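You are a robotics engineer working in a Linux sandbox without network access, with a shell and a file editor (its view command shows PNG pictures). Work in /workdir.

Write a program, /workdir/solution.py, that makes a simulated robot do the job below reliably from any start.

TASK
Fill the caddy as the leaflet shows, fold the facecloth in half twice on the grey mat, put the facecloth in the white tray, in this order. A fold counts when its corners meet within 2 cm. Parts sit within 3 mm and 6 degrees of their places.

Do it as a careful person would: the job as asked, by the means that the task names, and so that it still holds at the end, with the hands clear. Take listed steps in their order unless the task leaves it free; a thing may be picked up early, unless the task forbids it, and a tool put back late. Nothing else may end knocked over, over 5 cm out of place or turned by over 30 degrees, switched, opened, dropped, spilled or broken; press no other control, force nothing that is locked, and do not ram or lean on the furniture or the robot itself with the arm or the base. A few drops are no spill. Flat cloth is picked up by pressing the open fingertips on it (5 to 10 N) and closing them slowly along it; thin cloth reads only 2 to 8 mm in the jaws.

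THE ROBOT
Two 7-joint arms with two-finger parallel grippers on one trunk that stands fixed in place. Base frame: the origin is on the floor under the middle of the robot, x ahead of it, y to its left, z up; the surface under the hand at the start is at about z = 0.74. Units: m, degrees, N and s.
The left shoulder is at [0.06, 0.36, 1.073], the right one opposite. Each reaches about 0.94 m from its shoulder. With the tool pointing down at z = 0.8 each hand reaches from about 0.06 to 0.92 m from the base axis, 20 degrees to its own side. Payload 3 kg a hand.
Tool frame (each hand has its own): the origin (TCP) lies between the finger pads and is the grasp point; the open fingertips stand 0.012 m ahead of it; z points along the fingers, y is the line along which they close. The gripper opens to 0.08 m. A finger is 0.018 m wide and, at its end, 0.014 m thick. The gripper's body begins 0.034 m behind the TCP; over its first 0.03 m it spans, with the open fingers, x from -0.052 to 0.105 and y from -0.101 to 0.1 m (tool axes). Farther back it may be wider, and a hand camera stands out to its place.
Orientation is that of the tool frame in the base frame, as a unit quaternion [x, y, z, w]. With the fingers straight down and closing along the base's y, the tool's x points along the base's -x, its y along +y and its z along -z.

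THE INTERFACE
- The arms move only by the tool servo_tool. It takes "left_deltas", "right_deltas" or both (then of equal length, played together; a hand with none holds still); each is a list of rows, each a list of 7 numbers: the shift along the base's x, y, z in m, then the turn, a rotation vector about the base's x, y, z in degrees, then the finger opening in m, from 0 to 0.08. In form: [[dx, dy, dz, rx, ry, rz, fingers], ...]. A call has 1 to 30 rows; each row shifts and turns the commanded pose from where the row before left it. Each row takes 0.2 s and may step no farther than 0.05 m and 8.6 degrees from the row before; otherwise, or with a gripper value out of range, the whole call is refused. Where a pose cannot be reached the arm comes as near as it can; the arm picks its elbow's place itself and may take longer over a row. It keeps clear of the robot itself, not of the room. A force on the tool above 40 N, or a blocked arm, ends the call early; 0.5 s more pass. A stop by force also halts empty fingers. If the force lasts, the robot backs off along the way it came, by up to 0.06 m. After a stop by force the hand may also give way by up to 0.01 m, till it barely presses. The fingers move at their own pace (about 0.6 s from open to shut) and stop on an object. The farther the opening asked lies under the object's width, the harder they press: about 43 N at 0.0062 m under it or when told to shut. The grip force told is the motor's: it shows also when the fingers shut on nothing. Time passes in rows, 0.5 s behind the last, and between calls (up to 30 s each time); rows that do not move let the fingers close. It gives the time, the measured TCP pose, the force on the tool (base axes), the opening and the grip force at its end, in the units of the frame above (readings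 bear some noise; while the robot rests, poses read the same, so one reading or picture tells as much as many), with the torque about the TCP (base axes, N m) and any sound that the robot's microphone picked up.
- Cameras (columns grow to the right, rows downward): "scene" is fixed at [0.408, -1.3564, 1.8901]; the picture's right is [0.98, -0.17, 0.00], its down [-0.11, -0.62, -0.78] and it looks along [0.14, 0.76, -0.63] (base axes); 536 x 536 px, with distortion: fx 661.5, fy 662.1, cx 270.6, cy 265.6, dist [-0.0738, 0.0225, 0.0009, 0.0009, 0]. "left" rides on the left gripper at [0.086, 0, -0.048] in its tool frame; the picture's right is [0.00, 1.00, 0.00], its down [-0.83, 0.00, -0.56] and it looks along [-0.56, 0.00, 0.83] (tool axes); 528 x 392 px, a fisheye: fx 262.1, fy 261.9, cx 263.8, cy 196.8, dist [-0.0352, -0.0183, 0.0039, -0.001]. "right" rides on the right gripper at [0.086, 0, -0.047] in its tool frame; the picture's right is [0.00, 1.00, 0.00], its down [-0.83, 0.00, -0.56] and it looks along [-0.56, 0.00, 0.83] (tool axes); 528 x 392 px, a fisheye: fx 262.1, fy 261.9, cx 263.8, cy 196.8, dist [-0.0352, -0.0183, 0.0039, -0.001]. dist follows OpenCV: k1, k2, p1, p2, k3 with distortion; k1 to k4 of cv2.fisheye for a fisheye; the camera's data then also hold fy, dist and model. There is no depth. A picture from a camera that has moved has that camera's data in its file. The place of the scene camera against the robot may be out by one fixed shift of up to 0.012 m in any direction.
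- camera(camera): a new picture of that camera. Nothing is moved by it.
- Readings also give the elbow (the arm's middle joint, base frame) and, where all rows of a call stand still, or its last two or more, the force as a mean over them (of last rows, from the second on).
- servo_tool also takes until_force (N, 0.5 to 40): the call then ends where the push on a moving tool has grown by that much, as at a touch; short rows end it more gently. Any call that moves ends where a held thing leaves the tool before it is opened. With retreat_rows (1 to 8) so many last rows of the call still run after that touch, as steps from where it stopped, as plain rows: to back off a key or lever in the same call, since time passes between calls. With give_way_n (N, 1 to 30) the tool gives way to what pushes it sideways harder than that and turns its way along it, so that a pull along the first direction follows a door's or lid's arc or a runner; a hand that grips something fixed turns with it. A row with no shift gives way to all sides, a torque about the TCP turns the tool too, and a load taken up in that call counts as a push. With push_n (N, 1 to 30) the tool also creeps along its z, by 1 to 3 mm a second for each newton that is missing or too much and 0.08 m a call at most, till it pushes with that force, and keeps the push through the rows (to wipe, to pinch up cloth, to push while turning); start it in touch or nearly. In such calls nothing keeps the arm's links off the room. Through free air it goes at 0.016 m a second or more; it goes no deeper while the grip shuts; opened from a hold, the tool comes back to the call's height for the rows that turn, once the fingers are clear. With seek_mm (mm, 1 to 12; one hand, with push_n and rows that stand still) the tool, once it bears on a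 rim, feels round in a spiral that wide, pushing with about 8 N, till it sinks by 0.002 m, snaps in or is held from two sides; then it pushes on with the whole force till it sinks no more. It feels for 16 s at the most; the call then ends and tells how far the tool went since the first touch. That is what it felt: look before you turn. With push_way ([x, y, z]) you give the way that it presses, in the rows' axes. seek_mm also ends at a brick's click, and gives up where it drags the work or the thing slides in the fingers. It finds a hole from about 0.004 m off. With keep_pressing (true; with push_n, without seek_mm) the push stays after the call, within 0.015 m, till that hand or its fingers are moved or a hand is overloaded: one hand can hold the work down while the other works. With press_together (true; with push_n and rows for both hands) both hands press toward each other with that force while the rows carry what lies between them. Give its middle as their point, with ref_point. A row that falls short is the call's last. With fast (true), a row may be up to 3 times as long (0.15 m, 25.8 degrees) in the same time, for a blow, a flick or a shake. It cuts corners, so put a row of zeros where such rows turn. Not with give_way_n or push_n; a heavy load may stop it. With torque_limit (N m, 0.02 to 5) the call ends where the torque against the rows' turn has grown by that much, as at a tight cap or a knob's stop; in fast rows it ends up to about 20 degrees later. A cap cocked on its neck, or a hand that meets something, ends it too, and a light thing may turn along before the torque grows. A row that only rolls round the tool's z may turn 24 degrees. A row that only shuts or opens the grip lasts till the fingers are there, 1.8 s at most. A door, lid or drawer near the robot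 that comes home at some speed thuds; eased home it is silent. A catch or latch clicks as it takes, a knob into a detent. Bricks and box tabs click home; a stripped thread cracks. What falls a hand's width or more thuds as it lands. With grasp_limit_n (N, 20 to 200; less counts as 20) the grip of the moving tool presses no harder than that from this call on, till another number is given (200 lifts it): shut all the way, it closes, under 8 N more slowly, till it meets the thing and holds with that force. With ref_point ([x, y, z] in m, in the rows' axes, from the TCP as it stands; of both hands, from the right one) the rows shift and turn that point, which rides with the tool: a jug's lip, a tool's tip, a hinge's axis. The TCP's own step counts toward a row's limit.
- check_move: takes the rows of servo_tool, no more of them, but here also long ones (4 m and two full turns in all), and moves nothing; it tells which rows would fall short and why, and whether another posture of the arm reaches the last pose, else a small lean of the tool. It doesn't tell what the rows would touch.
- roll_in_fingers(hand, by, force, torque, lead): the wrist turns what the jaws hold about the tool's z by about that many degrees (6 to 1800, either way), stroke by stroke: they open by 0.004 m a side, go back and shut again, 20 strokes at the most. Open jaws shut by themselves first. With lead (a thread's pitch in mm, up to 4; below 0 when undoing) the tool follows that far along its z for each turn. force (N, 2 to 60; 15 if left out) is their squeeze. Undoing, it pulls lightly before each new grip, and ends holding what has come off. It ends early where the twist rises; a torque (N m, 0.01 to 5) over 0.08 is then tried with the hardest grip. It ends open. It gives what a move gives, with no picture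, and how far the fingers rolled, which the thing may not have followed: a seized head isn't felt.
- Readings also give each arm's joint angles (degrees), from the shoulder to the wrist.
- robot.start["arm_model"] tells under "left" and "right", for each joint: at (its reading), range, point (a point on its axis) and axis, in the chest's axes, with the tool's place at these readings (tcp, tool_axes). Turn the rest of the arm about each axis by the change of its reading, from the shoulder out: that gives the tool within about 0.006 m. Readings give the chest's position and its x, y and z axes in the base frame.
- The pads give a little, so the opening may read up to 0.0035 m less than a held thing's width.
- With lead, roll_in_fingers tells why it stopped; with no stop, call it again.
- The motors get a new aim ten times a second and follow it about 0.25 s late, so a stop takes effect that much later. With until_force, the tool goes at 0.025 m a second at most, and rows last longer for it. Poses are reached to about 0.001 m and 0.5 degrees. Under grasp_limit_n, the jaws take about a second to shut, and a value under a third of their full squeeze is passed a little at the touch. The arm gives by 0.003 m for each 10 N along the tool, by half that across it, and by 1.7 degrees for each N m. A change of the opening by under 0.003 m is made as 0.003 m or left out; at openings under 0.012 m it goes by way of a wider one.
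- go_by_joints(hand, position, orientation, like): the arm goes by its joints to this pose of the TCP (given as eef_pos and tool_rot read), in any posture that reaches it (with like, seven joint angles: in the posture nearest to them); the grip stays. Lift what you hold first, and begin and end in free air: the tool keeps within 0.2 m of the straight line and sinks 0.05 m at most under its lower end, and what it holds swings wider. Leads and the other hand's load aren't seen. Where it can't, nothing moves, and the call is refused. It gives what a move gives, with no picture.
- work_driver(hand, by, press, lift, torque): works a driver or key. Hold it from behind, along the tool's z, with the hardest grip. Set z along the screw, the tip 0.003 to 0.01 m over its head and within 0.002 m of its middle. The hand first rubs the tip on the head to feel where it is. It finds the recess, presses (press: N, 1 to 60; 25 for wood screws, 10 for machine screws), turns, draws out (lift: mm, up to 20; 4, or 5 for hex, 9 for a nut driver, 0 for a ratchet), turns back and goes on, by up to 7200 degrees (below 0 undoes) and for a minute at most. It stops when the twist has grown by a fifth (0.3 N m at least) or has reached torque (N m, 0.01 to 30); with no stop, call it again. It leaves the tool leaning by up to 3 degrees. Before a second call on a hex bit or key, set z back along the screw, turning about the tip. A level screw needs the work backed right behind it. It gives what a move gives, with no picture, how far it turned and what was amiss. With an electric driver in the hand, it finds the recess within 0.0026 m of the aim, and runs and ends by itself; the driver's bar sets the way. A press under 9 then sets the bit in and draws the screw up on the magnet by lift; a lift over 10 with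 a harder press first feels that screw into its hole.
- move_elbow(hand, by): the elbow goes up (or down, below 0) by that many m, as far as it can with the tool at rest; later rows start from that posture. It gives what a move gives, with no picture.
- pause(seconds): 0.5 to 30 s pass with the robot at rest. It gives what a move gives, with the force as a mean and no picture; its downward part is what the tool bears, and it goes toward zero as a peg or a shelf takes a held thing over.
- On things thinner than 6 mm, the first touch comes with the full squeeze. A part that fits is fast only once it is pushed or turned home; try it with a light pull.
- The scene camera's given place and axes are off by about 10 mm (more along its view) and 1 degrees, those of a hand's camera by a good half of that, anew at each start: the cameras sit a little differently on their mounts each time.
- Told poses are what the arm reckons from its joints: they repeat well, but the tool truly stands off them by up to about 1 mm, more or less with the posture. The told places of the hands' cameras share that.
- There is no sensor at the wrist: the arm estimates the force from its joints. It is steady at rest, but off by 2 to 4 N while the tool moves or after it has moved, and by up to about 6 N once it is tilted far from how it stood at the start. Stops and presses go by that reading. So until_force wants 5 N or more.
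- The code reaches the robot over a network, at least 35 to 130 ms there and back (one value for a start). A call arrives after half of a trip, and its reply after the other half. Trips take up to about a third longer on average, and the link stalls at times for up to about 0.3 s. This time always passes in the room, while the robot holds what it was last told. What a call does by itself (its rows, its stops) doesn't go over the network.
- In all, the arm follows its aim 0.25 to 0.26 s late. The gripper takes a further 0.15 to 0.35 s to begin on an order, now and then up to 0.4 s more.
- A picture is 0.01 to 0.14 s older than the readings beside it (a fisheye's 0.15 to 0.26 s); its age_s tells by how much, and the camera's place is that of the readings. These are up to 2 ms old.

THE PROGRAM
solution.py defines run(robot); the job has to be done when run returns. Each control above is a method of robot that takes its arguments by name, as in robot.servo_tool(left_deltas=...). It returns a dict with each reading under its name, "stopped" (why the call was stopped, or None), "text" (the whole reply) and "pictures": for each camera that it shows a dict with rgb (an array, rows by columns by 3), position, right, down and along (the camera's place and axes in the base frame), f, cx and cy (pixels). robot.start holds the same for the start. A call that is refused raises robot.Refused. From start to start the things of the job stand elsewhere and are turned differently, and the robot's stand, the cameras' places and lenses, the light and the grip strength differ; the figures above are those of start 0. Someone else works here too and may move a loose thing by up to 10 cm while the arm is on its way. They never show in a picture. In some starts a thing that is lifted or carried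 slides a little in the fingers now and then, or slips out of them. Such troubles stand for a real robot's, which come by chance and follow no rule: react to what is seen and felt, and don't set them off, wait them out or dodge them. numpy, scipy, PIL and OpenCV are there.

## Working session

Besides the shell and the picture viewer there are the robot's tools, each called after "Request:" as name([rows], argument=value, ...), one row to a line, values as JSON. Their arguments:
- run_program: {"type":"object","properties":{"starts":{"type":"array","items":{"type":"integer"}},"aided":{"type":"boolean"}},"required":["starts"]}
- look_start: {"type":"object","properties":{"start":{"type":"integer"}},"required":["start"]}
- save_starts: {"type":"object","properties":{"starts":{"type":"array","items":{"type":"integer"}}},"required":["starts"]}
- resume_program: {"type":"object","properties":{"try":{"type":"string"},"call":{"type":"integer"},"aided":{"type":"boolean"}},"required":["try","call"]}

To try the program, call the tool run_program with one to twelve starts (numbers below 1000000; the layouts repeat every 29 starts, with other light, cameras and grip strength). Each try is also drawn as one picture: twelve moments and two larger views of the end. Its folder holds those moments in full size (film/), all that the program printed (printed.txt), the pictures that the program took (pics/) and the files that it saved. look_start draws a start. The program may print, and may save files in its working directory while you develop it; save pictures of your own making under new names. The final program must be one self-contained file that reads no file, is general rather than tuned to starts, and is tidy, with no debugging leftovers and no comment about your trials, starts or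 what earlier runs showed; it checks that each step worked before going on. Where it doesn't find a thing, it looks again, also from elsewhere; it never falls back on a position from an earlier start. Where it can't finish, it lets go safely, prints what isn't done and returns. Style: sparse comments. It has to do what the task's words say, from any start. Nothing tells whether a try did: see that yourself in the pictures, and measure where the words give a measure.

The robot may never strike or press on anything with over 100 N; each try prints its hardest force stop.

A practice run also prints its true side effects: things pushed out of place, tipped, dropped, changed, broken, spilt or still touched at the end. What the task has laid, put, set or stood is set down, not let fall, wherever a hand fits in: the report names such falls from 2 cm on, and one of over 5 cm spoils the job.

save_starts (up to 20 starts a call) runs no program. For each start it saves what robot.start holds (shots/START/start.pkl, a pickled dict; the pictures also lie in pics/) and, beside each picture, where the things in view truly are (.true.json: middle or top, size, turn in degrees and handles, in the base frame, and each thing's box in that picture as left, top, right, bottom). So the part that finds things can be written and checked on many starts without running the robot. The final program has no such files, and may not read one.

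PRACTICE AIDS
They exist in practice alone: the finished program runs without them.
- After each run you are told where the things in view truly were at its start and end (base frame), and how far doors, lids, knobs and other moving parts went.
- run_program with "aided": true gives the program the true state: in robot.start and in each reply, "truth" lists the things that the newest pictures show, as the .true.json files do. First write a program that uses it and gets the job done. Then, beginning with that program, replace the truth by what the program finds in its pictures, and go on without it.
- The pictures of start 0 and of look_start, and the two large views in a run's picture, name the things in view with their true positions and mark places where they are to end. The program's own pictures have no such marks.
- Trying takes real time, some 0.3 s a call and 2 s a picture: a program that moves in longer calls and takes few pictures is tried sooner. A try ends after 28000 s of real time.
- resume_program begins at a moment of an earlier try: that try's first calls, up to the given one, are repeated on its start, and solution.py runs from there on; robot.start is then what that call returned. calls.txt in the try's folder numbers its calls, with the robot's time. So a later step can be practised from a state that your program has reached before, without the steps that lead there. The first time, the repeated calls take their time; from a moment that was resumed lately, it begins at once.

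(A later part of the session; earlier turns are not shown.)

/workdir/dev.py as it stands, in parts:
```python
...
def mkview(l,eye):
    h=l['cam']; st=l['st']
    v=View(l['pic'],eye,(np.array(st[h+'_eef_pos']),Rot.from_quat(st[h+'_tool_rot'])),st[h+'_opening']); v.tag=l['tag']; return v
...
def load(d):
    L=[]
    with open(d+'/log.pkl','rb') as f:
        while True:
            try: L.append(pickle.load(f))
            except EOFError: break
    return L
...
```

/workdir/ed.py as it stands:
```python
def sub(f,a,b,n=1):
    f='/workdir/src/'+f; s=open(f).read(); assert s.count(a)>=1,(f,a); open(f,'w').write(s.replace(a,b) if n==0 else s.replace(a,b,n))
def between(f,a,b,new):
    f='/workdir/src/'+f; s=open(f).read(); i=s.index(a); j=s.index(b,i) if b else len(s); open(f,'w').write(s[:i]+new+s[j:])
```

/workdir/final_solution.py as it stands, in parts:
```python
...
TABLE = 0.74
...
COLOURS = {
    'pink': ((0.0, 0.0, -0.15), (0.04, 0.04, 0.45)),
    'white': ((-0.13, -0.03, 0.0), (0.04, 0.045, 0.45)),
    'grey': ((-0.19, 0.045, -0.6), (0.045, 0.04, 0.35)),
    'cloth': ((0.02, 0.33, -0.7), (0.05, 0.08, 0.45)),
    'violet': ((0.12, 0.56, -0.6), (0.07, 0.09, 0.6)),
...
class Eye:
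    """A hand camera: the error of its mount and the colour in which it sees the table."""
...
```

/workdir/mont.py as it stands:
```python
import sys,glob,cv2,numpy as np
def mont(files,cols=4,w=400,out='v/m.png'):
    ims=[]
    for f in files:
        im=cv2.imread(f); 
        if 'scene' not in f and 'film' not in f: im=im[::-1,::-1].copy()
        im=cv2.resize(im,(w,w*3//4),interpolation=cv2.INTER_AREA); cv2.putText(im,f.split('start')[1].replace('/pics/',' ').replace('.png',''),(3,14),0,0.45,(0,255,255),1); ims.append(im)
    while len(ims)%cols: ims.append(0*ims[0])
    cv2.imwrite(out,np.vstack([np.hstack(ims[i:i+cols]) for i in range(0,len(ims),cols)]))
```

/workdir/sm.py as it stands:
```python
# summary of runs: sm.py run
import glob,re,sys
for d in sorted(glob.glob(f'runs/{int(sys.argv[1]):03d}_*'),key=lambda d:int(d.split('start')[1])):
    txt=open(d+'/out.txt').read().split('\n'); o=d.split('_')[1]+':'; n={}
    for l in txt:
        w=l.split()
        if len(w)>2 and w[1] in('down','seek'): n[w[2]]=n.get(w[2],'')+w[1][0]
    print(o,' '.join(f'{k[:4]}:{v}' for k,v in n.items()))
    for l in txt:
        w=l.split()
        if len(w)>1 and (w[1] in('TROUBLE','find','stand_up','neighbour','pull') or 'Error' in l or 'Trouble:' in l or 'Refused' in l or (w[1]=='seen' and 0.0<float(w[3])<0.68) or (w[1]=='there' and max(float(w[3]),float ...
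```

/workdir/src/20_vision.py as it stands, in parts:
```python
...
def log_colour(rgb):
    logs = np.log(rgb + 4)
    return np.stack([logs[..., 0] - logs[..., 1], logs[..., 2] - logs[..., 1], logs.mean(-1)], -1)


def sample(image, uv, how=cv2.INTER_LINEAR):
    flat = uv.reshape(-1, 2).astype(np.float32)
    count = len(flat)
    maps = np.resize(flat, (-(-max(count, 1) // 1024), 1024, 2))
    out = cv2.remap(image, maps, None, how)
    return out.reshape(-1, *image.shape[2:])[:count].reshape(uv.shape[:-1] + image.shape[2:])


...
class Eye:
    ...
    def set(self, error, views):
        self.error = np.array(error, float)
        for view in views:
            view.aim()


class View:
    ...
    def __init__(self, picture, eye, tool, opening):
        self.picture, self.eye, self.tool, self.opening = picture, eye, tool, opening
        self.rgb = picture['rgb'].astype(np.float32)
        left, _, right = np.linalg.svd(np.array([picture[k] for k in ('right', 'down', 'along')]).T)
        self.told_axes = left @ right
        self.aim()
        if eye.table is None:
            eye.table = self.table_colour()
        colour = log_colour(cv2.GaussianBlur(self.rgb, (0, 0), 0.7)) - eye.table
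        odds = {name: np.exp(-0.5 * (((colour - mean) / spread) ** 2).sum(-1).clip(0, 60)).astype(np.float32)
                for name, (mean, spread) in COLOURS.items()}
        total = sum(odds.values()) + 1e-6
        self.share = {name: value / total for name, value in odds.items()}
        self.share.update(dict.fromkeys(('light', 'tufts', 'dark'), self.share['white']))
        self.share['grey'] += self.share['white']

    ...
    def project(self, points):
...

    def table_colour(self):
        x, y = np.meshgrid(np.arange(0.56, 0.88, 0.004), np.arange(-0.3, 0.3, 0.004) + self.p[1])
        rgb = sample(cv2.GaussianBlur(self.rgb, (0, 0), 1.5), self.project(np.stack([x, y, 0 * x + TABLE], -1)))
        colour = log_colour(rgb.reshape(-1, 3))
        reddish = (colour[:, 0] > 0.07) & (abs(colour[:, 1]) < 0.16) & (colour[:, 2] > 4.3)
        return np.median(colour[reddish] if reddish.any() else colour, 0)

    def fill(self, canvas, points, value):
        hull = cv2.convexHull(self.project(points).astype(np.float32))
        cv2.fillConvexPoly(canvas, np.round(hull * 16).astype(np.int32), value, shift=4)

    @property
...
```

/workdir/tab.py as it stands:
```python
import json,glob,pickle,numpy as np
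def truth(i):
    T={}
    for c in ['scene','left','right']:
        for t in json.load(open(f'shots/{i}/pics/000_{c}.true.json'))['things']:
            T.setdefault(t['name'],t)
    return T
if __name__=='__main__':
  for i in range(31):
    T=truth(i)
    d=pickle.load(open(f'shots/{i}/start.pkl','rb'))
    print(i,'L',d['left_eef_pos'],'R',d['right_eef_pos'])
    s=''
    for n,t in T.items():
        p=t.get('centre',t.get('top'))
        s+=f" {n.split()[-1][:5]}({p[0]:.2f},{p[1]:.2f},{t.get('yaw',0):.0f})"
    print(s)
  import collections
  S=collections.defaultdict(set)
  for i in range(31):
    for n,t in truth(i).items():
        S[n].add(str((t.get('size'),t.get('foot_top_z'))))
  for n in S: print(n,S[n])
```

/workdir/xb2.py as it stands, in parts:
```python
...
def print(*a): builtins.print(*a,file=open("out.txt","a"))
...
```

Request:
run_program(starts=[2001,2002,2003,2004,2005,2006,2007,2008,2009,2010,2011,2012], aided=true)

```text
start 2001: the program ran to its end; ended at 489 s after 236 calls; force stops 0; side effects: none; picture: runs/098_start2001/film.png
truly, at the start (base frame, m): manicure caddy middle [0.792, 0.342, 0.752], turned 83.0 degrees; hand mist bottle middle [0.736, 0.498, 0.783], turned 88.0 degrees; cotton pad jar middle [0.603, 0.276, 0.765], turned -163.0 degrees; buffer block middle [0.83, 0.144, 0.782], turned -1.0 degrees; hand balm tub middle [0.605, 0.152, 0.766], turned -49.0 degrees; finger bowl middle [0.561, 0.355, 0.757], turned -81.0 degrees; cuticle oil dropper middle [0.676, 0.507, 0.775], turned 61.0 degrees; scrubbing brush middle [0.7, 0.133, 0.752], turned 173.0 degrees; wooden jar lid middle [0.529, -0.31, 0.753], turned 125.0 degrees; facecloth middle [0.693, -0.086, 0.743], its own corners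 [[0.53, 0.054, 0.743], [0.563, -0.246, 0.743], [0.845, -0.221, 0.743], [0.813, 0.078, 0.744]], 100% lying open; grey mat top [0.695, -0.06, 0.74], turned -90.0 degrees; tray top [0.736, -0.393, 0.744], turned -90.0 degrees; white tray middle [0.736, -0.393, 0.755], turned -90.0 degrees
truly, at the end (base frame, m): manicure caddy middle [0.792, 0.342, 0.752], turned 83.0 degrees; hand mist bottle middle [0.75, 0.262, 0.794], turned 73.0 degrees; cotton pad jar middle [0.76, 0.323, 0.777], turned -113.0 degrees; finger bowl middle [0.817, 0.263, 0.772], turned -121.0 degrees; facecloth middle [0.736, -0.395, 0.756], its own corners [[0.652, -0.457, 0.753], [0.653, -0.452, 0.761], [0.664, -0.451, 0.766], [0.659, -0.452, 0.747]], 27% lying open; grey mat top [0.695, -0.06, 0.74], turned -90.0 degrees; tray top [0.736, -0.393, 0.744], turned -90.0 degrees; white tray middle [0.736, -0.393, 0.755], turned -90.0 degrees

start 2002: the program ran to its end; ended at 59 s after 32 calls; force stops 0; side effects: none; picture: runs/098_start2002/film.png
truly, at the start (base frame, m): manicure caddy middle [0.786, 0.289, 0.752], turned -92.0 degrees; hand mist bottle middle [0.78, 0.509, 0.783], turned 40.0 degrees; cotton pad jar middle [0.666, 0.262, 0.765], turned -81.0 degrees; buffer block middle [0.603, 0.486, 0.782], turned 55.0 degrees; hand balm tub middle [0.664, 0.162, 0.766], turned -11.0 degrees; finger bowl middle [0.611, 0.36, 0.757], turned -122.0 degrees; cuticle oil dropper middle [0.556, 0.249, 0.775], turned -162.0 degrees; scrubbing brush middle [0.592, 0.165, 0.752], turned 128.0 degrees; wooden jar lid middle [0.55, -0.371, 0.753], turned 26.0 degrees; facecloth middle [0.721, -0.085, 0.743], its own corners [[0.601, 0.093, 0.743], [0.553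, -0.205, 0.743], [0.832, -0.256, 0.743], [0.88, 0.041, 0.744]], 100% lying open; grey mat top [0.695, -0.06, 0.74], turned -90.0 degrees; tray top [0.704, -0.372, 0.744], turned -90.0 degrees; white tray middle [0.704, -0.372, 0.755], turned -90.0 degrees
truly, at the end (base frame, m): manicure caddy middle [0.786, 0.289, 0.752], turned -92.0 degrees; hand mist bottle middle [0.78, 0.509, 0.783], turned 40.0 degrees; cotton pad jar middle [0.666, 0.262, 0.765], turned -81.0 degrees; buffer block middle [0.603, 0.486, 0.782], turned 55.0 degrees; hand balm tub middle [0.664, 0.162, 0.766], turned -11.0 degrees; finger bowl middle [0.611, 0.36, 0.757], turned -122.0 degrees; cuticle oil dropper middle [0.556, 0.249, 0.775], turned -162.0 degrees; scrubbing brush middle [0.592, 0.165, 0.752], turned 128.0 degrees; wooden jar lid middle [0.55, -0.371, 0.753], turned 26.0 degrees; facecloth middle [0.721, -0.085, 0.743], its own corners [[0.601, 0.093, 0.743], [0.553, -0.205, 0.743], [0.832, -0.256, 0.743], [0.88, 0.041, 0.744]], 100% lying open; grey mat top [0.695, -0.06, 0.74], turned -90.0 degrees; tray top [0.704, -0.372, 0.744], turned -90.0 degrees; white tray middle [0.704, -0.372, 0.755], turned -90.0 degrees
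Stopped, as the mat was not found. Not done: the bottle is not in the caddy; the jar is not in the caddy; the tub is not in the caddy; the block is not in the caddy; the lid is not in the caddy; the brush is not in the caddy; the dropper is not in the caddy; the bowl is not in the caddy; the facecloth is not folded twice; the facecloth is not neatly in the tray.

start 2003: the program ran to its end; ended at 464 s after 229 calls; force stops 0; side effects: none; picture: runs/098_start2003/film.png
truly, at the start (base frame, m): manicure caddy middle [0.775, 0.412, 0.752], turned 62.0 degrees; hand mist bottle middle [0.627, 0.426, 0.783], turned 10.0 degrees; cotton pad jar middle [0.586, 0.359, 0.765], turned -5.0 degrees; buffer block middle [0.601, 0.509, 0.782], turned 55.0 degrees; hand balm tub middle [0.724, 0.191, 0.766], turned -52.0 degrees; finger bowl middle [0.562, 0.438, 0.757], turned -94.0 degrees; cuticle oil dropper middle [0.627, 0.201, 0.775], turned 122.0 degrees; scrubbing brush middle [0.555, 0.226, 0.752], turned -67.0 degrees; wooden jar lid middle [0.563, -0.333, 0.753], turned -173.0 degrees; facecloth middle [0.698, -0.026, 0.743], its own corners [[0.56, 0.138, 0.743], [0.544, -0.163, 0.743], [0.827, -0.184, 0.743], [0.843, 0.117, 0.744]], 100% lying open; grey mat top [0.695, -0.01, 0.74], turned -90.0 degrees; tray top [0.72, -0.344, 0.744], turned -88.0 degrees; white tray middle [0.72, -0.344, 0.755], turned -88.0 degrees
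truly, at the end (base frame, m): manicure caddy middle [0.775, 0.412, 0.752], turned 62.0 degrees; hand mist bottle middle [0.707, 0.353, 0.794], turned 13.0 degrees; cotton pad jar middle [0.738, 0.407, 0.777], turned 44.0 degrees; buffer block middle [0.766, 0.462, 0.79], turned 62.0 degrees; finger bowl middle [0.77, 0.33, 0.772], turned -171.0 degrees; cuticle oil dropper middle [0.802, 0.386, 0.787], turned 110.0 degrees; scrubbing brush middle [0.834, 0.451, 0.77], turned -119.0 degrees; facecloth middle [0.718, -0.348, 0.756], its own corners [[0.637, -0.414, 0.753], [0.638, -0.408, 0.761], [0.651, -0.407, 0.766], [0.646, -0.409, 0.747]], 27% lying open; grey mat top [0.695, -0.01, 0.74], turned -90.0 degrees; tray top [0.72, -0.344, 0.744], turned -88.0 degrees; white tray middle [0.72, -0.344, 0.755], turned -88.0 degrees

start 2004: the program ran to its end; ended at 602 s after 287 calls; force stops 0; side effects: none; picture: runs/098_start2004/film.png
truly, at the start (base frame, m): manicure caddy middle [0.776, 0.211, 0.752], turned -96.0 degrees; hand mist bottle middle [0.568, 0.383, 0.783], turned 156.0 degrees; cotton pad jar middle [0.571, 0.227, 0.765], turned 38.0 degrees; buffer block middle [0.747, 0.382, 0.782], turned 96.0 degrees; hand balm tub middle [0.645, 0.261, 0.766], turned 168.0 degrees; finger bowl middle [0.561, 0.314, 0.757], turned -100.0 degrees; cuticle oil dropper middle [0.657, 0.135, 0.775], turned 173.0 degrees; scrubbing brush middle [0.562, 0.109, 0.752], turned -53.0 degrees; wooden jar lid middle [0.581, -0.396, 0.753], turned -5.0 degrees; facecloth middle [0.739, -0.105, 0.743], its own corners [[0.591, 0.05, 0.743], [0.594, -0.252, 0.743], [0.878, -0.254, 0.743], [0.874, 0.047, 0.744]], 100% lying open; grey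 mat top [0.695, -0.11, 0.74], turned -90.0 degrees; tray top [0.822, -0.437, 0.744], turned -79.0 degrees
truly, at the end (base frame, m): manicure caddy middle [0.776, 0.214, 0.752], turned -96.0 degrees; hand mist bottle middle [0.818, 0.295, 0.794], turned 150.0 degrees; cotton pad jar middle [0.809, 0.233, 0.777], turned -69.0 degrees; buffer block middle [0.804, 0.171, 0.79], turned -6.0 degrees; hand balm tub middle [0.799, 0.124, 0.778], turned 162.0 degrees; finger bowl middle [0.751, 0.292, 0.772], turned -136.0 degrees; cuticle oil dropper middle [0.742, 0.229, 0.787], turned -65.0 degrees; scrubbing brush middle [0.736, 0.157, 0.77], turned -96.0 degrees; wooden jar lid middle [0.808, 0.234, 0.808], turned 47.0 degrees; facecloth middle [0.823, -0.439, 0.756], its own corners [[0.749, -0.512, 0.753], [0.749, -0.507, 0.761], [0.762, -0.503, 0.765], [0.755, -0.505, 0.747]], 28% lying open; grey mat top [0.695, -0.11, 0.74], turned -90.0 degrees; tray top [0.822, -0.437, 0.744], turned -79.0 degrees; white tray middle [0.822, -0.437, 0.755], turned -79.0 degrees

start 2005: the program ran to its end; ended at 457 s after 230 calls; force stops 0; side effects: none; picture: runs/098_start2005/film.png
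truly, at the start (base frame, m): manicure caddy middle [0.838, 0.264, 0.752], turned -82.0 degrees; hand mist bottle middle [0.747, 0.463, 0.783], turned -152.0 degrees; cotton pad jar middle [0.683, 0.312, 0.765], turned -131.0 degrees; buffer block middle [0.675, 0.214, 0.782], turned -89.0 degrees; hand balm tub middle [0.672, 0.156, 0.766], turned -79.0 degrees; finger bowl middle [0.633, 0.425, 0.757], turned -60.0 degrees; cuticle oil dropper middle [0.595, 0.354, 0.775], turned -76.0 degrees; scrubbing brush middle [0.604, 0.239, 0.752], turned 94.0 degrees; wooden jar lid middle [0.675, -0.409, 0.753], turned -178.0 degrees; facecloth middle [0.73, -0.085, 0.743], its own corners [[0.572, 0.06, 0.743], [0.594, -0.24, 0.743], [0.878, -0.225, 0.743], [0.856, 0.075, 0.744]], 100% lying open; grey mat top [0.745, -0.06, 0.74], turned -90.0 degrees; tray top [0.892, -0.377, 0.744], turned -60.0 degrees
truly, at the end (base frame, m): manicure caddy middle [0.838, 0.264, 0.752], turned -82.0 degrees; hand mist bottle middle [0.859, 0.352, 0.794], turned -161.0 degrees; cotton pad jar middle [0.865, 0.289, 0.777], turned -26.0 degrees; buffer block middle [0.875, 0.228, 0.79], turned -82.0 degrees; hand balm tub middle [0.882, 0.18, 0.778], turned -148.0 degrees; finger bowl middle [0.795, 0.333, 0.772], turned -100.0 degrees; cuticle oil dropper middle [0.801, 0.268, 0.787], turned -69.0 degrees; scrubbing brush middle [0.813, 0.198, 0.77], turned 98.0 degrees; wooden jar lid middle [0.866, 0.289, 0.808], turned -116.0 degrees; facecloth middle [0.898, -0.381, 0.758], its own corners [[0.846, -0.469, 0.752], [0.844, -0.465, 0.761], [0.856, -0.457, 0.764], [0.85, -0.458, 0.747]], 27% lying open; grey mat top [0.745, -0.06, 0.74], turned -90.0 degrees; tray top [0.892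, -0.377, 0.744], turned -60.0 degrees; white tray middle [0.892, -0.377, 0.755], turned -60.0 degrees

start 2006: the program ran to its end; ended at 642 s after 295 calls; force stops 0; side effects: none; picture: runs/098_start2006/film.png
truly, at the start (base frame, m): manicure caddy middle [0.818, 0.366, 0.752], turned -85.0 degrees; hand mist bottle middle [0.643, 0.298, 0.783], turned 116.0 degrees; cotton pad jar middle [0.635, 0.431, 0.765], turned -77.0 degrees; buffer block middle [0.594, 0.527, 0.782], turned -106.0 degrees; hand balm tub middle [0.557, 0.369, 0.766], turned -144.0 degrees; finger bowl middle [0.58, 0.612, 0.757], turned 117.0 degrees; cuticle oil dropper middle [0.561, 0.285, 0.775], turned 55.0 degrees; scrubbing brush middle [0.808, 0.573, 0.752], turned -81.0 degrees; wooden jar lid middle [0.584, -0.189, 0.753], turned -175.0 degrees; facecloth middle [0.741, 0.045, 0.743], its own corners [[0.599, 0.205, 0.743], [0.59, -0.096, 0.743], [0.873, -0.11, 0.743], [0.882, 0.191, 0.744]], 100% lying open; grey mat top [0.695, 0.04, 0.74], turned -90.0 degrees; tray top [0.77, -0.32, 0.744], turned -68.0 degrees; white tray middle [0.77, -0.32, 0.755], turned -68.0 degrees
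truly, at the end (base frame, m): manicure caddy middle [0.811, 0.369, 0.752], turned -82.0 degrees; hand mist bottle middle [0.831, 0.457, 0.794], turned 132.0 degrees; cotton pad jar middle [0.838, 0.395, 0.777], turned -10.0 degrees; buffer block middle [0.849, 0.334, 0.79], turned 8.0 degrees; hand balm tub middle [0.857, 0.287, 0.778], turned -115.0 degrees; finger bowl middle [0.767, 0.438, 0.772], turned 63.0 degrees; cuticle oil dropper middle [0.774, 0.374, 0.787], turned 73.0 degrees; scrubbing brush middle [0.786, 0.302, 0.77], turned -81.0 degrees; wooden jar lid middle [0.838, 0.394, 0.808], turned -122.0 degrees; facecloth middle [0.772, -0.321, 0.756], its own corners [[0.72, -0.412, 0.753], [0.722, -0.408, 0.761], [0.734, -0.402, 0.765], [0.722, -0.401, 0.747]], 27% lying open; grey mat top [0.695, 0.04, 0.74], turned -90.0 degrees; tray top [0.77, -0.32, 0.744], turned -68.0 degrees; white tray middle [0.77, -0.32, 0.755], turned -68.0 degrees

start 2007: the program ran to its end; ended at 493 s after 239 calls; force stops 0; side effects: none; picture: runs/098_start2007/film.png
truly, at the start (base frame, m): manicure caddy middle [0.817, 0.246, 0.752], turned 96.0 degrees; hand mist bottle middle [0.557, 0.423, 0.783], turned -73.0 degrees; cotton pad jar middle [0.642, 0.456, 0.765], turned -67.0 degrees; buffer block middle [0.561, 0.195, 0.782], turned 16.0 degrees; hand balm tub middle [0.639, 0.175, 0.766], turned -47.0 degrees; finger bowl middle [0.556, 0.359, 0.757], turned -94.0 degrees; cuticle oil dropper middle [0.563, 0.243, 0.775], turned -127.0 degrees; scrubbing brush middle [0.671, 0.304, 0.752], turned -159.0 degrees; wooden jar lid middle [0.616, -0.26, 0.753], turned 85.0 degrees; facecloth middle [0.72, -0.08, 0.743],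 its own corners [[0.592, 0.092, 0.743], [0.558, -0.207, 0.743], [0.838, -0.246, 0.743], [0.873, 0.053, 0.744]], 100% lying open; grey mat top [0.695, -0.06, 0.74], turned -90.0 degrees; tray top [0.763, -0.36, 0.744], turned -92.0 degrees; white tray middle [0.763, -0.36, 0.755], turned -92.0 degrees
truly, at the end (base frame, m): manicure caddy middle [0.817, 0.246, 0.752], turned 96.0 degrees; hand mist bottle middle [0.795, 0.159, 0.794], turned -98.0 degrees; cotton pad jar middle [0.79, 0.221, 0.777], turned -28.0 degrees; buffer block middle [0.781, 0.283, 0.79], turned 6.0 degrees; hand balm tub middle [0.775, 0.33, 0.778], turned -48.0 degrees; finger bowl middle [0.859, 0.176, 0.772], turned -109.0 degrees; cuticle oil dropper middle [0.854, 0.241, 0.787], turned -112.0 degrees; scrubbing brush middle [0.844, 0.312, 0.77], turned -83.0 degrees; wooden jar lid middle [0.789, 0.221, 0.808], turned 141.0 degrees; facecloth middle [0.76, -0.361, 0.756], its own corners [[0.676, -0.422, 0.753], [0.676, -0.417, 0.761], [0.688, -0.414, 0.765], [0.685, -0.416, 0.747]], 28% lying open; grey mat top [0.695, -0.06, 0.74], turned -90.0 degrees; tray top [0.763, -0.36, 0.744], turned -92.0 degrees; white tray middle [0.763, -0.36, 0.755], turned -92.0 degrees

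start 2008: the program ran to its end; ended at 486 s after 231 calls; force stops 0; side effects: none; picture: runs/098_start2008/film.png
truly, at the start (base frame, m): manicure caddy middle [0.803, 0.163, 0.752], turned 81.0 degrees; hand mist bottle middle [0.731, 0.386, 0.783], turned -117.0 degrees; cotton pad jar middle [0.666, 0.211, 0.765], turned 91.0 degrees; buffer block middle [0.659, 0.341, 0.782], turned -15.0 degrees; hand balm tub middle [0.634, 0.101, 0.766], turned 119.0 degrees; finger bowl middle [0.569, 0.308, 0.757], turned 112.0 degrees; cuticle oil dropper middle [0.639, 0.275, 0.775], turned -141.0 degrees; scrubbing brush middle [0.569, 0.164, 0.752], turned -78.0 degrees; wooden jar lid middle [0.664, -0.465, 0.753], turned 122.0 degrees; facecloth middle [0.719, -0.202, 0.743], its own corners [[0.572, -0.046, 0.743], [0.573, -0.347, 0.743], [0.856, -0.352, 0.743], [0.856, -0.051, 0.744]], 100% lying open; grey mat top [0.695, -0.16, 0.74], turned -90.0 degrees; tray top [0.84, -0.488, 0.744], turned -106.0 degrees
truly, at the end (base frame, m): manicure caddy middle [0.787, 0.163, 0.752], turned 80.0 degrees; hand mist bottle middle [0.742, 0.084, 0.794], turned -140.0 degrees; cotton pad jar middle [0.753, 0.146, 0.777], turned 152.0 degrees; buffer block middle [0.762, 0.207, 0.79], turned 81.0 degrees; hand balm tub middle [0.77, 0.255, 0.778], turned 137.0 degrees; finger bowl middle [0.809, 0.083, 0.772], turned 69.0 degrees; cuticle oil dropper middle [0.821, 0.147, 0.787], turned -136.0 degrees; scrubbing brush middle [0.831, 0.219, 0.77], turned -100.0 degrees; wooden jar lid middle [0.753, 0.147, 0.808], turned 177.0 degrees; facecloth middle [0.837, -0.489, 0.756], its own corners [[0.738, -0.524, 0.752], [0.741, -0.516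, 0.761], [0.754, -0.519, 0.765], [0.75, -0.526, 0.747]], 29% lying open; grey mat top [0.695, -0.16, 0.74], turned -90.0 degrees; tray top [0.84, -0.488, 0.744], turned -106.0 degrees; white tray middle [0.84, -0.488, 0.755], turned -106.0 degrees

start 2009: the program ran to its end; ended at 468 s after 236 calls; force stops 0; side effects: none; picture: runs/098_start2009/film.png
truly, at the start (base frame, m): manicure caddy middle [0.851, 0.355, 0.752], turned -78.0 degrees; hand mist bottle middle [0.731, 0.537, 0.783], turned -128.0 degrees; cotton pad jar middle [0.716, 0.238, 0.765], turned -171.0 degrees; buffer block middle [0.628, 0.626, 0.782], turned -117.0 degrees; hand balm tub middle [0.609, 0.256, 0.766], turned 68.0 degrees; finger bowl middle [0.656, 0.474, 0.757], turned 172.0 degrees; cuticle oil dropper middle [0.727, 0.598, 0.775], turned -133.0 degrees; scrubbing brush middle [0.678, 0.39, 0.752], turned -16.0 degrees; wooden jar lid middle [0.637, -0.191, 0.753], turned -89.0 degrees; facecloth middle [0.721, 0.045, 0.743], its own corners [[0.565, 0.192, 0.743], [0.584, -0.108, 0.743], [0.867, -0.097, 0.743], [0.849, 0.203, 0.744]], 100% lying open; grey mat top [0.745, 0.04, 0.74], turned -90.0 degrees; tray top [0.823, -0.294, 0.744], turned -107.0 degrees; white tray middle [0.823, -0.294, 0.755], turned -107.0 degrees
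truly, at the end (base frame, m): manicure caddy middle [0.851, 0.355, 0.752], turned -78.0 degrees; hand mist bottle middle [0.866, 0.445, 0.794], turned -131.0 degrees; cotton pad jar middle [0.876, 0.383, 0.777], turned -137.0 degrees; buffer block middle [0.891, 0.323, 0.79], turned -168.0 degrees; hand balm tub middle [0.901, 0.276, 0.778], turned 73.0 degrees; finger bowl middle [0.803, 0.421, 0.772], turned 133.0 degrees; cuticle oil dropper middle [0.814, 0.357, 0.787], turned -142.0 degrees; scrubbing brush middle [0.831, 0.287, 0.77], turned -78.0 degrees; wooden jar lid middle [0.877, 0.383, 0.808], turned -37.0 degrees; facecloth middle [0.822, -0.295, 0.759], its own corners [[0.724, -0.323, 0.752], [0.724, -0.32, 0.76], [0.737, -0.324, 0.765], [0.736, -0.318, 0.747]], 28% lying open; grey mat top [0.745, 0.04, 0.74], turned -90.0 degrees; tray top [0.823, -0.294, 0.744], turned -107.0 degrees; white tray middle [0.823, -0.294, 0.755], turned -107.0 degrees

start 2010: the program ran to its end; ended at 486 s after 231 calls; force stops 0; side effects: none; picture: runs/098_start2010/film.png
truly, at the start (base frame, m): manicure caddy middle [0.823, 0.326, 0.752], turned 90.0 degrees; hand mist bottle middle [0.581, 0.398, 0.783], turned 177.0 degrees; cotton pad jar middle [0.674, 0.418, 0.765], turned -111.0 degrees; buffer block middle [0.714, 0.274, 0.782], turned 125.0 degrees; hand balm tub middle [0.787, 0.144, 0.766], turned -58.0 degrees; finger bowl middle [0.676, 0.145, 0.757], turned 105.0 degrees; cuticle oil dropper middle [0.591, 0.186, 0.775], turned -161.0 degrees; scrubbing brush middle [0.592, 0.309, 0.752], turned 111.0 degrees; wooden jar lid middle [0.555, -0.436, 0.753], turned -141.0 degrees; facecloth middle [0.734,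 -0.079, 0.743], its own corners [[0.598, 0.086, 0.743], [0.578, -0.214, 0.743], [0.861, -0.238, 0.743], [0.88, 0.062, 0.744]], 100% lying open; grey mat top [0.695, -0.06, 0.74], turned -90.0 degrees; tray top [0.739, -0.363, 0.744], turned -74.0 degrees
truly, at the end (base frame, m): manicure caddy middle [0.808, 0.326, 0.752], turned 88.0 degrees; hand mist bottle middle [0.774, 0.241, 0.794], turned 168.0 degrees; cotton pad jar middle [0.777, 0.305, 0.777], turned -69.0 degrees; buffer block middle [0.777, 0.367, 0.79], turned 179.0 degrees; hand balm tub middle [0.779, 0.414, 0.778], turned -20.0 degrees; finger bowl middle [0.84, 0.249, 0.772], turned 89.0 degrees; cuticle oil dropper middle [0.844, 0.315, 0.787], turned -149.0 degrees; scrubbing brush middle [0.844, 0.387, 0.77], turned -92.0 degrees; wooden jar lid middle [0.777, 0.305, 0.808], turned -76.0 degrees; facecloth middle [0.739, -0.366, 0.756], its own corners [[0.675, -0.45, 0.753], [0.676, -0.445, 0.761], [0.687, -0.44, 0.765], [0.681, -0.441, 0.747]], 27% lying open; grey mat top [0.695, -0.06, 0.74], turned -90.0 degrees; tray top [0.739, -0.363, 0.744], turned -74.0 degrees; white tray middle [0.739, -0.363, 0.755], turned -74.0 degrees

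start 2011: the program ran to its end; ended at 467 s after 231 calls; force stops 0; side effects: none; picture: runs/098_start2011/film.png
truly, at the start (base frame, m): manicure caddy middle [0.785, 0.229, 0.752], turned -85.0 degrees; hand mist bottle middle [0.606, 0.334, 0.783], turned -144.0 degrees; cotton pad jar middle [0.549, 0.266, 0.765], turned -80.0 degrees; buffer block middle [0.609, 0.227, 0.782], turned -88.0 degrees; hand balm tub middle [0.667, 0.142, 0.766], turned 80.0 degrees; finger bowl middle [0.759, 0.414, 0.757], turned 171.0 degrees; cuticle oil dropper middle [0.65, 0.46, 0.775], turned 39.0 degrees; scrubbing brush middle [0.563, 0.15, 0.752], turned 119.0 degrees; wooden jar lid middle [0.576, -0.303, 0.753], turned 110.0 degrees; facecloth middle [0.73, -0.087, 0.743], its own corners [[0.598, 0.082, 0.743], [0.571, -0.218, 0.743], [0.852, -0.25, 0.743], [0.88, 0.05, 0.744]], 100% lying open; grey mat top [0.695, -0.06, 0.74], turned -90.0 degrees; tray top [0.761, -0.406, 0.744], turned -97.0 degrees
truly, at the end (base frame, m): manicure caddy middle [0.783, 0.229, 0.752], turned -85.0 degrees; hand mist bottle middle [0.808, 0.317, 0.794], turned -146.0 degrees; cotton pad jar middle [0.811, 0.254, 0.777], turned -40.0 degrees; buffer block middle [0.819, 0.192, 0.79], turned -175.0 degrees; hand balm tub middle [0.823, 0.145, 0.778], turned 81.0 degrees; finger bowl middle [0.743, 0.301, 0.772], turned 179.0 degrees; cuticle oil dropper middle [0.747, 0.237, 0.787], turned 36.0 degrees; scrubbing brush middle [0.754, 0.165, 0.77], turned 95.0 degrees; wooden jar lid middle [0.811, 0.254, 0.808], turned 169.0 degrees; facecloth middle [0.764, -0.411, 0.758], its own corners [[0.67, -0.452, 0.752], [0.672, -0.45, 0.761],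 [0.685, -0.45, 0.765], [0.68, -0.446, 0.747]], 27% lying open; grey mat top [0.695, -0.06, 0.74], turned -90.0 degrees; tray top [0.761, -0.406, 0.744], turned -97.0 degrees; white tray middle [0.761, -0.406, 0.755], turned -97.0 degrees

start 2012: the program ran to its end; ended at 607 s after 282 calls; force stops 0; side effects: none; picture: runs/098_start2012/film.png
truly, at the start (base frame, m): manicure caddy middle [0.785, 0.373, 0.752], turned -84.0 degrees; hand mist bottle middle [0.664, 0.511, 0.783], turned -67.0 degrees; cotton pad jar middle [0.522, 0.44, 0.765], turned -28.0 degrees; buffer block middle [0.609, 0.369, 0.782], turned -84.0 degrees; hand balm tub middle [0.644, 0.27, 0.766], turned 167.0 degrees; finger bowl middle [0.614, 0.595, 0.757], turned -14.0 degrees; cuticle oil dropper middle [0.668, 0.364, 0.775], turned 124.0 degrees; scrubbing brush middle [0.57, 0.289, 0.752], turned -123.0 degrees; wooden jar lid middle [0.558, -0.184, 0.753], turned 165.0 degrees; facecloth middle [0.722, 0.044, 0.743], its own corners [[0.586, 0.21, 0.743], [0.566, -0.091, 0.743], [0.848, -0.116, 0.743], [0.869, 0.185, 0.744]], 100% lying open; grey mat top [0.695, 0.04, 0.74], turned -90.0 degrees; tray top [0.811, -0.295, 0.744], turned -124.0 degrees; white tray middle [0.811, -0.295, 0.755], turned -124.0 degrees
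truly, at the end (base frame, m): manicure caddy middle [0.776, 0.375, 0.752], turned -88.0 degrees; hand mist bottle middle [0.806, 0.461, 0.794], turned -82.0 degrees; cotton pad jar middle [0.805, 0.398, 0.777], turned -83.0 degrees; buffer block middle [0.809, 0.336, 0.79], turned 93.0 degrees; hand balm tub middle [0.81, 0.288, 0.778], turned -160.0 degrees; finger bowl middle [0.739, 0.449, 0.772], turned -69.0 degrees; cuticle oil dropper middle [0.74, 0.385, 0.787], turned 125.0 degrees; scrubbing brush middle [0.743, 0.313, 0.77], turned -88.0 degrees; wooden jar lid middle [0.804, 0.398, 0.808], turned -143.0 degrees; facecloth middle [0.807, -0.3, 0.756], its own corners [[0.702, -0.307, 0.753], [0.707, -0.304, 0.761], [0.718, -0.311, 0.765], [0.713, -0.306, 0.747]], 28% lying open; grey mat top [0.695, 0.04, 0.74], turned -90.0 degrees; tray top [0.811, -0.295, 0.744], turned -124.0 degrees; white tray middle [0.811, -0.295, 0.755], turned -124.0 degrees
```

```bash
cd /workdir; sed -i 's/print(o\[:560\])/print(o[-330:])/' sd.py; sed -i "s/if (w\[1\]=='TROUBLE' ) or 'Error' in l or 'Trouble:' in l or 'Refused' in l or w\[1\]=='short': o+=' !!'+l.strip()\[-60:\]/if (w[1]=='TROUBLE' and ('facecloth' in l or ' L' in o)) or 'Error' in l or 'Trouble:' in l or 'Refused' in l: o+=' !!'+l.strip()[-60:]/" sd.py; python3 sd.py 98; python3 sm.py 98 | cut -c1-130
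```

```text
2001  L-11,3 R-3,3 L2,10 R1,4 op5.1 =(-10,4)(-9,6)(-6,-4)M11 t71 =(-10,7)(-10,12)(-8,6)M16 t70 op9.5
    TRAY(4,1) =(-6,6)(-1,6)(2,-5)M13 t72
2002 
2003  L-12,4 R-4,3 L3,12 R0,4 op5.3 =(-12,4)(-9,9)(-8,-2)M13 t73 =(-11,6)(-11,11)(-10,4)M16 t72 op9.9
    TRAY(-1,-3) =(-5,9)(1,8)(2,-5)M16 t73
2004  L-12,4 R-5,3 L3,11 R1,6 op5.4 =(-11,5)(-11,8)(-7,-3)M13 t73 =(-10,6)(-11,10)(-9,3)M15 t70 op10.2
    TRAY(6,2) =(-7,6)(-2,6)(2,-7)M16 t73
2005  L-13,4 R-4,3 L3,13 R0,5 op5.3 =(-13,4)(-10,11)(-8,0)M15 t74 =(-12,5)(-11,13)(-8,4)M17 t72 op9.5
    TRAY(9,3) =(-9,7)(-5,8)(-1,-6)M16 t82
2006  L-14,3 R-5,3 L2,14 R2,5 op5.1 =(-14,4)(-13,6)(-10,-5)M14 t75 =(-14,6)(-15,11)(-12,4)M19 t70 op9.6
    TRAY(3,2) =(-10,5)(-7,2)(-5,-11)M17 t75
2007  L-13,4 R-6,4 L4,12 R2,7 op5.5 =(-12,5)(-13,9)(-8,-2)M15 t72 =(-12,6)(-13,12)(-10,6)M18 t71 op9.7
    TRAY(1,3) =(-7,8)(-2,9)(2,-3)M14 t72
2008  L-10,3 R-4,4 L4,10 R0,4 op5.1 =(-9,4)(-9,7)(-6,-4)M11 t73 =(-10,9)(-8,15)(-4,10)M17 t70 op9.7
    TRAY(2,1) =(-3,12)(6,12)(8,-1)M17 t73
2009  L-13,3 R-3,2 L2,12 R0,3 op5.0 =(-12,3)(-11,11)(-9,0)M16 t73 =(-11,5)(-12,13)(-11,6)M18 t72 op9.2
    TRAY(5,5) =(-10,9)(-7,10)(-5,-4)M14 t78
2010  L-12,4 R-5,2 L4,12 R1,5 op5.2 =(-11,4)(-11,7)(-6,-5)M13 t73 =(-11,6)(-11,12)(-8,4)M16 t68 op9.9
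    TRAY(3,0) =(-8,7)(-3,6)(0,-6)M16 t72
2011  L-14,5 R-6,4 L4,13 R3,7 op5.6 =(-14,5)(-13,9)(-9,-2)M16 t72 =(-12,7)(-13,12)(-9,5)M18 t71 op10.6
    TRAY(8,1) =(-9,8)(-6,7)(-2,-6)M15 t83
2012  L-13,4 R-6,3 L3,12 R2,6 op5.0 =(-12,4)(-10,8)(-6,-4)M12 t73 =(-12,6)(-9,12)(-8,6)M15 t69 op8.9
    TRAY(1,-2) =(-8,8)(-2,6)(-1,-7)M16 t72
start2001: bott:d jar:d tub:d bloc:d lid:d brus:d drop:d bowl:d
    242.9 TROUBLE the brush is not seen in its place
start2002: 
    53.0 TROUBLE final the mat was not found
start2003: bott:d jar:d tub:d bloc:d lid:d brus:d drop:d bowl:d
start2004: bott:d jar:ds tub:d bloc:d lid:d brus:ds drop:d bowl:ds
    80.5 neighbour brush [ -5.4 -10. 0. ]
    174.8 there lid 0.005 0.005 [-0. 0.2 0. ]
    174.8 TROUBLE the lid has moved
    273.4 there dropper 0.474 0.453 [-0.5 0.6 0. ]
    273.4 TROUBLE the dropper has moved
    283.3 find dropper 0.0 0.0 0.704 [688.5 150.4 765.6] 62.725
    283.3 stand_up dropper [688.5 150.4 765.6] 62.725 0 (0.055, 0.015, 0, 0) -0.004 0.02 -0.016 0.04 [565.7 490. 740. ] [-0.4 -0.1
    283.3 stand_up dropper [688.5 150.4 765.6] 62.725 90 (0.055, 0.015, 0, 0) -0.003 0.004 -0.01 0.013 [565.7 130. 752.8] [-0.2 -0
    327.0 find dropper 0.0 0.0 0.676 [586.6 116.6 750.4] 89.145
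    327.0 stand_up dropper [586.6 116.6 750.4] 89.145 0 (0.055, 0.015, 0, 0) 0.004 0.03 0.007 0.021 [565.7 130. 740. ] [-0.4 0.3 -
start2005: bott:d jar:d tub:d bloc:d lid:d brus:d drop:d bowl:d
start2006: bott:d jar:d tub:d bloc:d lid:d brus:dsdds drop:d bowl:d
    230.2 TROUBLE the brush does not go into its place
    309.7 TROUBLE the dropper slipped out
    320.8 find dropper 0.0 0.441 0.641 [780.6 373.8 772.9] 95.208
    320.8 stand_up dropper [780.6 373.8 772.9] 95.208 0 (0.032, 0.025, 0, 0) -0.003 -1 -0.011 -9 [605.1 330. 740. ] [-0.1 -0. -1. 
    320.8 stand_up dropper [780.6 373.8 772.9] 95.208 90 (0.032, 0.025, 0, 0) -0.003 0.008 -0.011 0.034 [565.1 290. 752.8] [-0.1 -
    363.9 find dropper 0.0 0.0 0.695 [593.6 271.8 751.5] 89.028
    363.9 stand_up dropper [593.6 271.8 751.5] 89.028 0 (0.055, 0.015, 0, 0) 0.004 0.02 0.006 0.04 [565.1 290. 740. ] [-0.7 0.4 -0
start2007: bott:d jar:d tub:d bloc:d lid:d brus:d drop:d bowl:d
    108.5 there tub 0.31 0.281 [0. 0.5 0. ]
    108.5 TROUBLE the tub has moved
start2008: bott:d jar:d tub:d bloc:d lid:d brus:d drop:d bowl:d
    97.8 pull 0.007 0.073 [-18.5 0. 0. ]
start2009: bott:d jar:d tub:d bloc:d lid:d brus:d drop:d bowl:d
    151.0 TROUBLE the block is not seen in its place
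start2010: bott:d jar:d tub:d bloc:d lid:d brus:d drop:d bowl:d
    98.8 pull 0.007 0.024 [-18.6 0. 0. ]
start2011: bott:d jar:d tub:d bloc:d lid:d brus:ds drop:d bowl:d
start2012: bott:ddddddd jar:ds tub:ds bloc:dsddddsd lid:d brus:ds drop:dd bowl:ds
    237.0 TROUBLE the block does not go into its place
```

```bash
cd /workdir; cat > t98.py <<'E'
from dev import *
d='runs/098_start2002'; L=load(d); print(len(L),[l['eye']['right'] for l in L[4::5]],L[-1]['eye']['right'])
ims=[]
eye=Eye(); V_=[mkview(l,eye) for l in L[:5]]; print(eye.table)
for v in V_:
    a=v.rgb[::-1,::-1,::-1].astype(np.uint8); sh=np.stack([v.share['cloth'],v.share['grey'].clip(0,1),v.share['pink']],-1)[::-1,::-1]*255
    ims.append(cv2.resize(np.vstack([a,sh.astype(np.uint8)]),None,fx=.58,fy=.58,interpolation=cv2.INTER_AREA))
cv2.imwrite('v/m.png',np.hstack(ims))
E
python3 t98.py
```

```text
15 [(array([0., 0., 0., 0., 0., 0.]), array([ 0.12, -0.14,  5.16], dtype=float32)), (array([ 0.  ,  0.  , -0.02,  0.  , -0.01,  0.  ]), array([ 0.12, -0.14,  5.16], dtype=float32)), (array([-0.  ,  0.  , -0.01,  0.01,  0.  ,  0.  ]), array([ 0.12, -0.14,  5.16], dtype=float32))] (array([-0.  ,  0.  , -0.01,  0.01,  0.  ,  0.  ]), array([ 0.12, -0.14,  5.16], dtype=float32))
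[ 0.12 -0.14  5.16]
```

View /workdir/v/m.png

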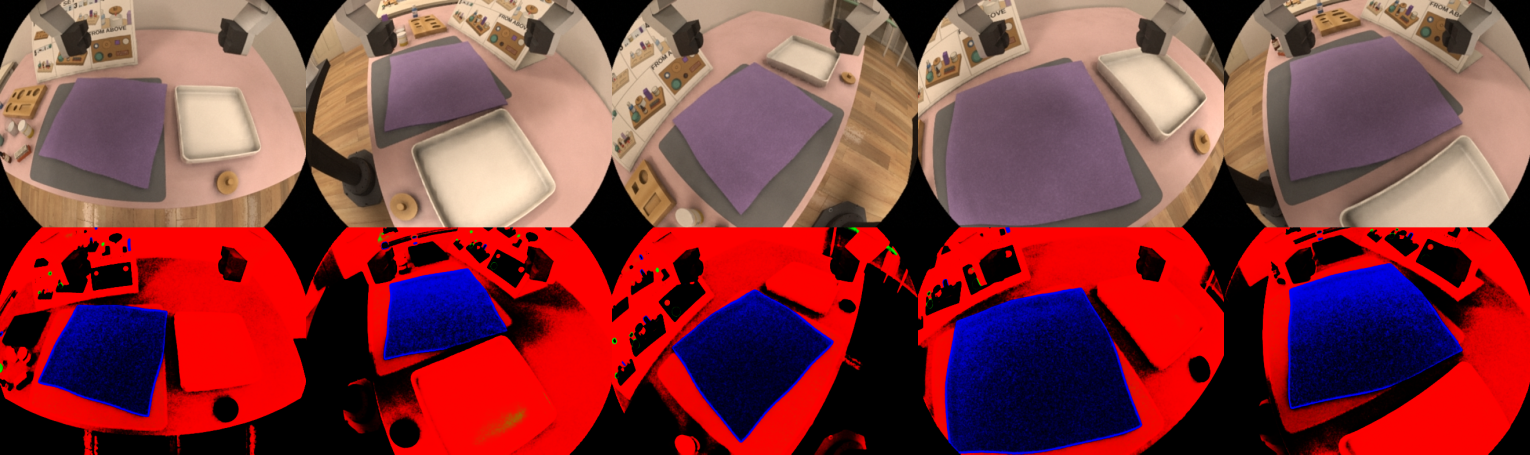

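```bash
cd /workdir; python3 - <<'E'
from ed import *
sub('20_vision.py','''def sample(image''','''def colour_odds(colour):
    """How well colours, relative to the table top, agree with each known one."""
    return {name: np.exp(-0.5 * (((colour - mean) / spread) ** 2).sum(-1).clip(0, 60)).astype(np.float32)
            for name, (mean, spread) in COLOURS.items()}


def sample(image''')
between('20_vision.py',"        colour = log_colour(cv2.GaussianBlur(self.rgb, (0, 0), 0.7)) - eye.table","        total = sum","        odds = colour_odds(log_colour(cv2.GaussianBlur(self.rgb, (0, 0), 0.7)) - eye.table)\n")
between('20_vision.py',"    def table_colour(self):","    def fill(self",'''    def table_colour(self):
        """The colour that, taken for the table top's, best explains all that is seen there, whatever the cast."""
        x, y = np.meshgrid(np.arange(0.56, 0.88, 0.004), np.arange(-0.3, 0.3, 0.004) + self.p[1])
        rgb = sample(cv2.GaussianBlur(self.rgb, (0, 0), 1.5), self.project(np.stack([x, y, 0 * x + TABLE], -1)))
        colour = log_colour(rgb.reshape(-1, 3))
        guesses = colour[::53]
        odds = colour_odds(colour[::11] - guesses[:, None])
        table = guesses[(np.log(sum(odds.values()) + 0.01).mean(1) + 0.2 * odds['pink'].mean(1)).argmax()]
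        return np.median(colour[(abs(colour - table) < (0.06, 0.08, 0.8)).all(1)], 0)

''')
E
cat > t99.py <<'E'
from dev import *
seen=set(); D=[]
for d in sorted(glob.glob('runs/0*/log.pkl'))[::-1]:
    s=int(d.split('start')[1].split('/')[0])
    if s in seen: continue
    first={}
    try:
      with open(d,'rb') as f:
        for k in range(14):
            l=pickle.load(f)
            if l['cam'] not in first and l['tag'].startswith('survey'): first[l['cam']]=l
            last=l
    except Exception: pass
    if len(first)<1 or 'eye' not in last: continue
    seen.add(s)
    for h,l in first.items():
        old=last['eye'][h][1]
        if old is None: continue
        e=Eye(); t=time.time(); mkview(l,e); df=e.table-old; D.append([*df,*e.table])
        if (abs(df)>(0.012,0.012,0.1)).any(): print(s,h,old,e.table)
D=np.array(D); print(len(D),time.time()-t); print(np.percentile(D,[0,5,50,95,100],axis=0))
E
python3 t99.py
```

```text
2011 right [ 0.21 -0.1   5.21] [ 0.22 -0.1   5.21]
2002 right [ 0.12 -0.14  5.16] [ 0.26 -0.12  5.03]
302 right [ 0.22 -0.09  5.14] [ 0.23 -0.08  5.07]
292 right [ 0.25 -0.07  5.07] [ 0.28 -0.06  5.01]
270 right [ 0.17 -0.11  4.96] [ 0.21 -0.1   4.93]
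231 right [ 0.22 -0.12  5.13] [ 0.24 -0.12  5.07]
100 right [ 0.16 -0.07  5.25] [ 0.23 -0.05  5.21]
281 1.6716711521148682
[[-0.   -0.01 -0.13  0.07 -0.16  4.72]
 [-0.   -0.   -0.01  0.13 -0.1   4.91]
 [ 0.    0.    0.    0.18 -0.04  5.08]
 [ 0.    0.    0.03  0.22  0.01  5.31]
 [ 0.14  0.02  0.08  0.36  0.07  5.42]]
```

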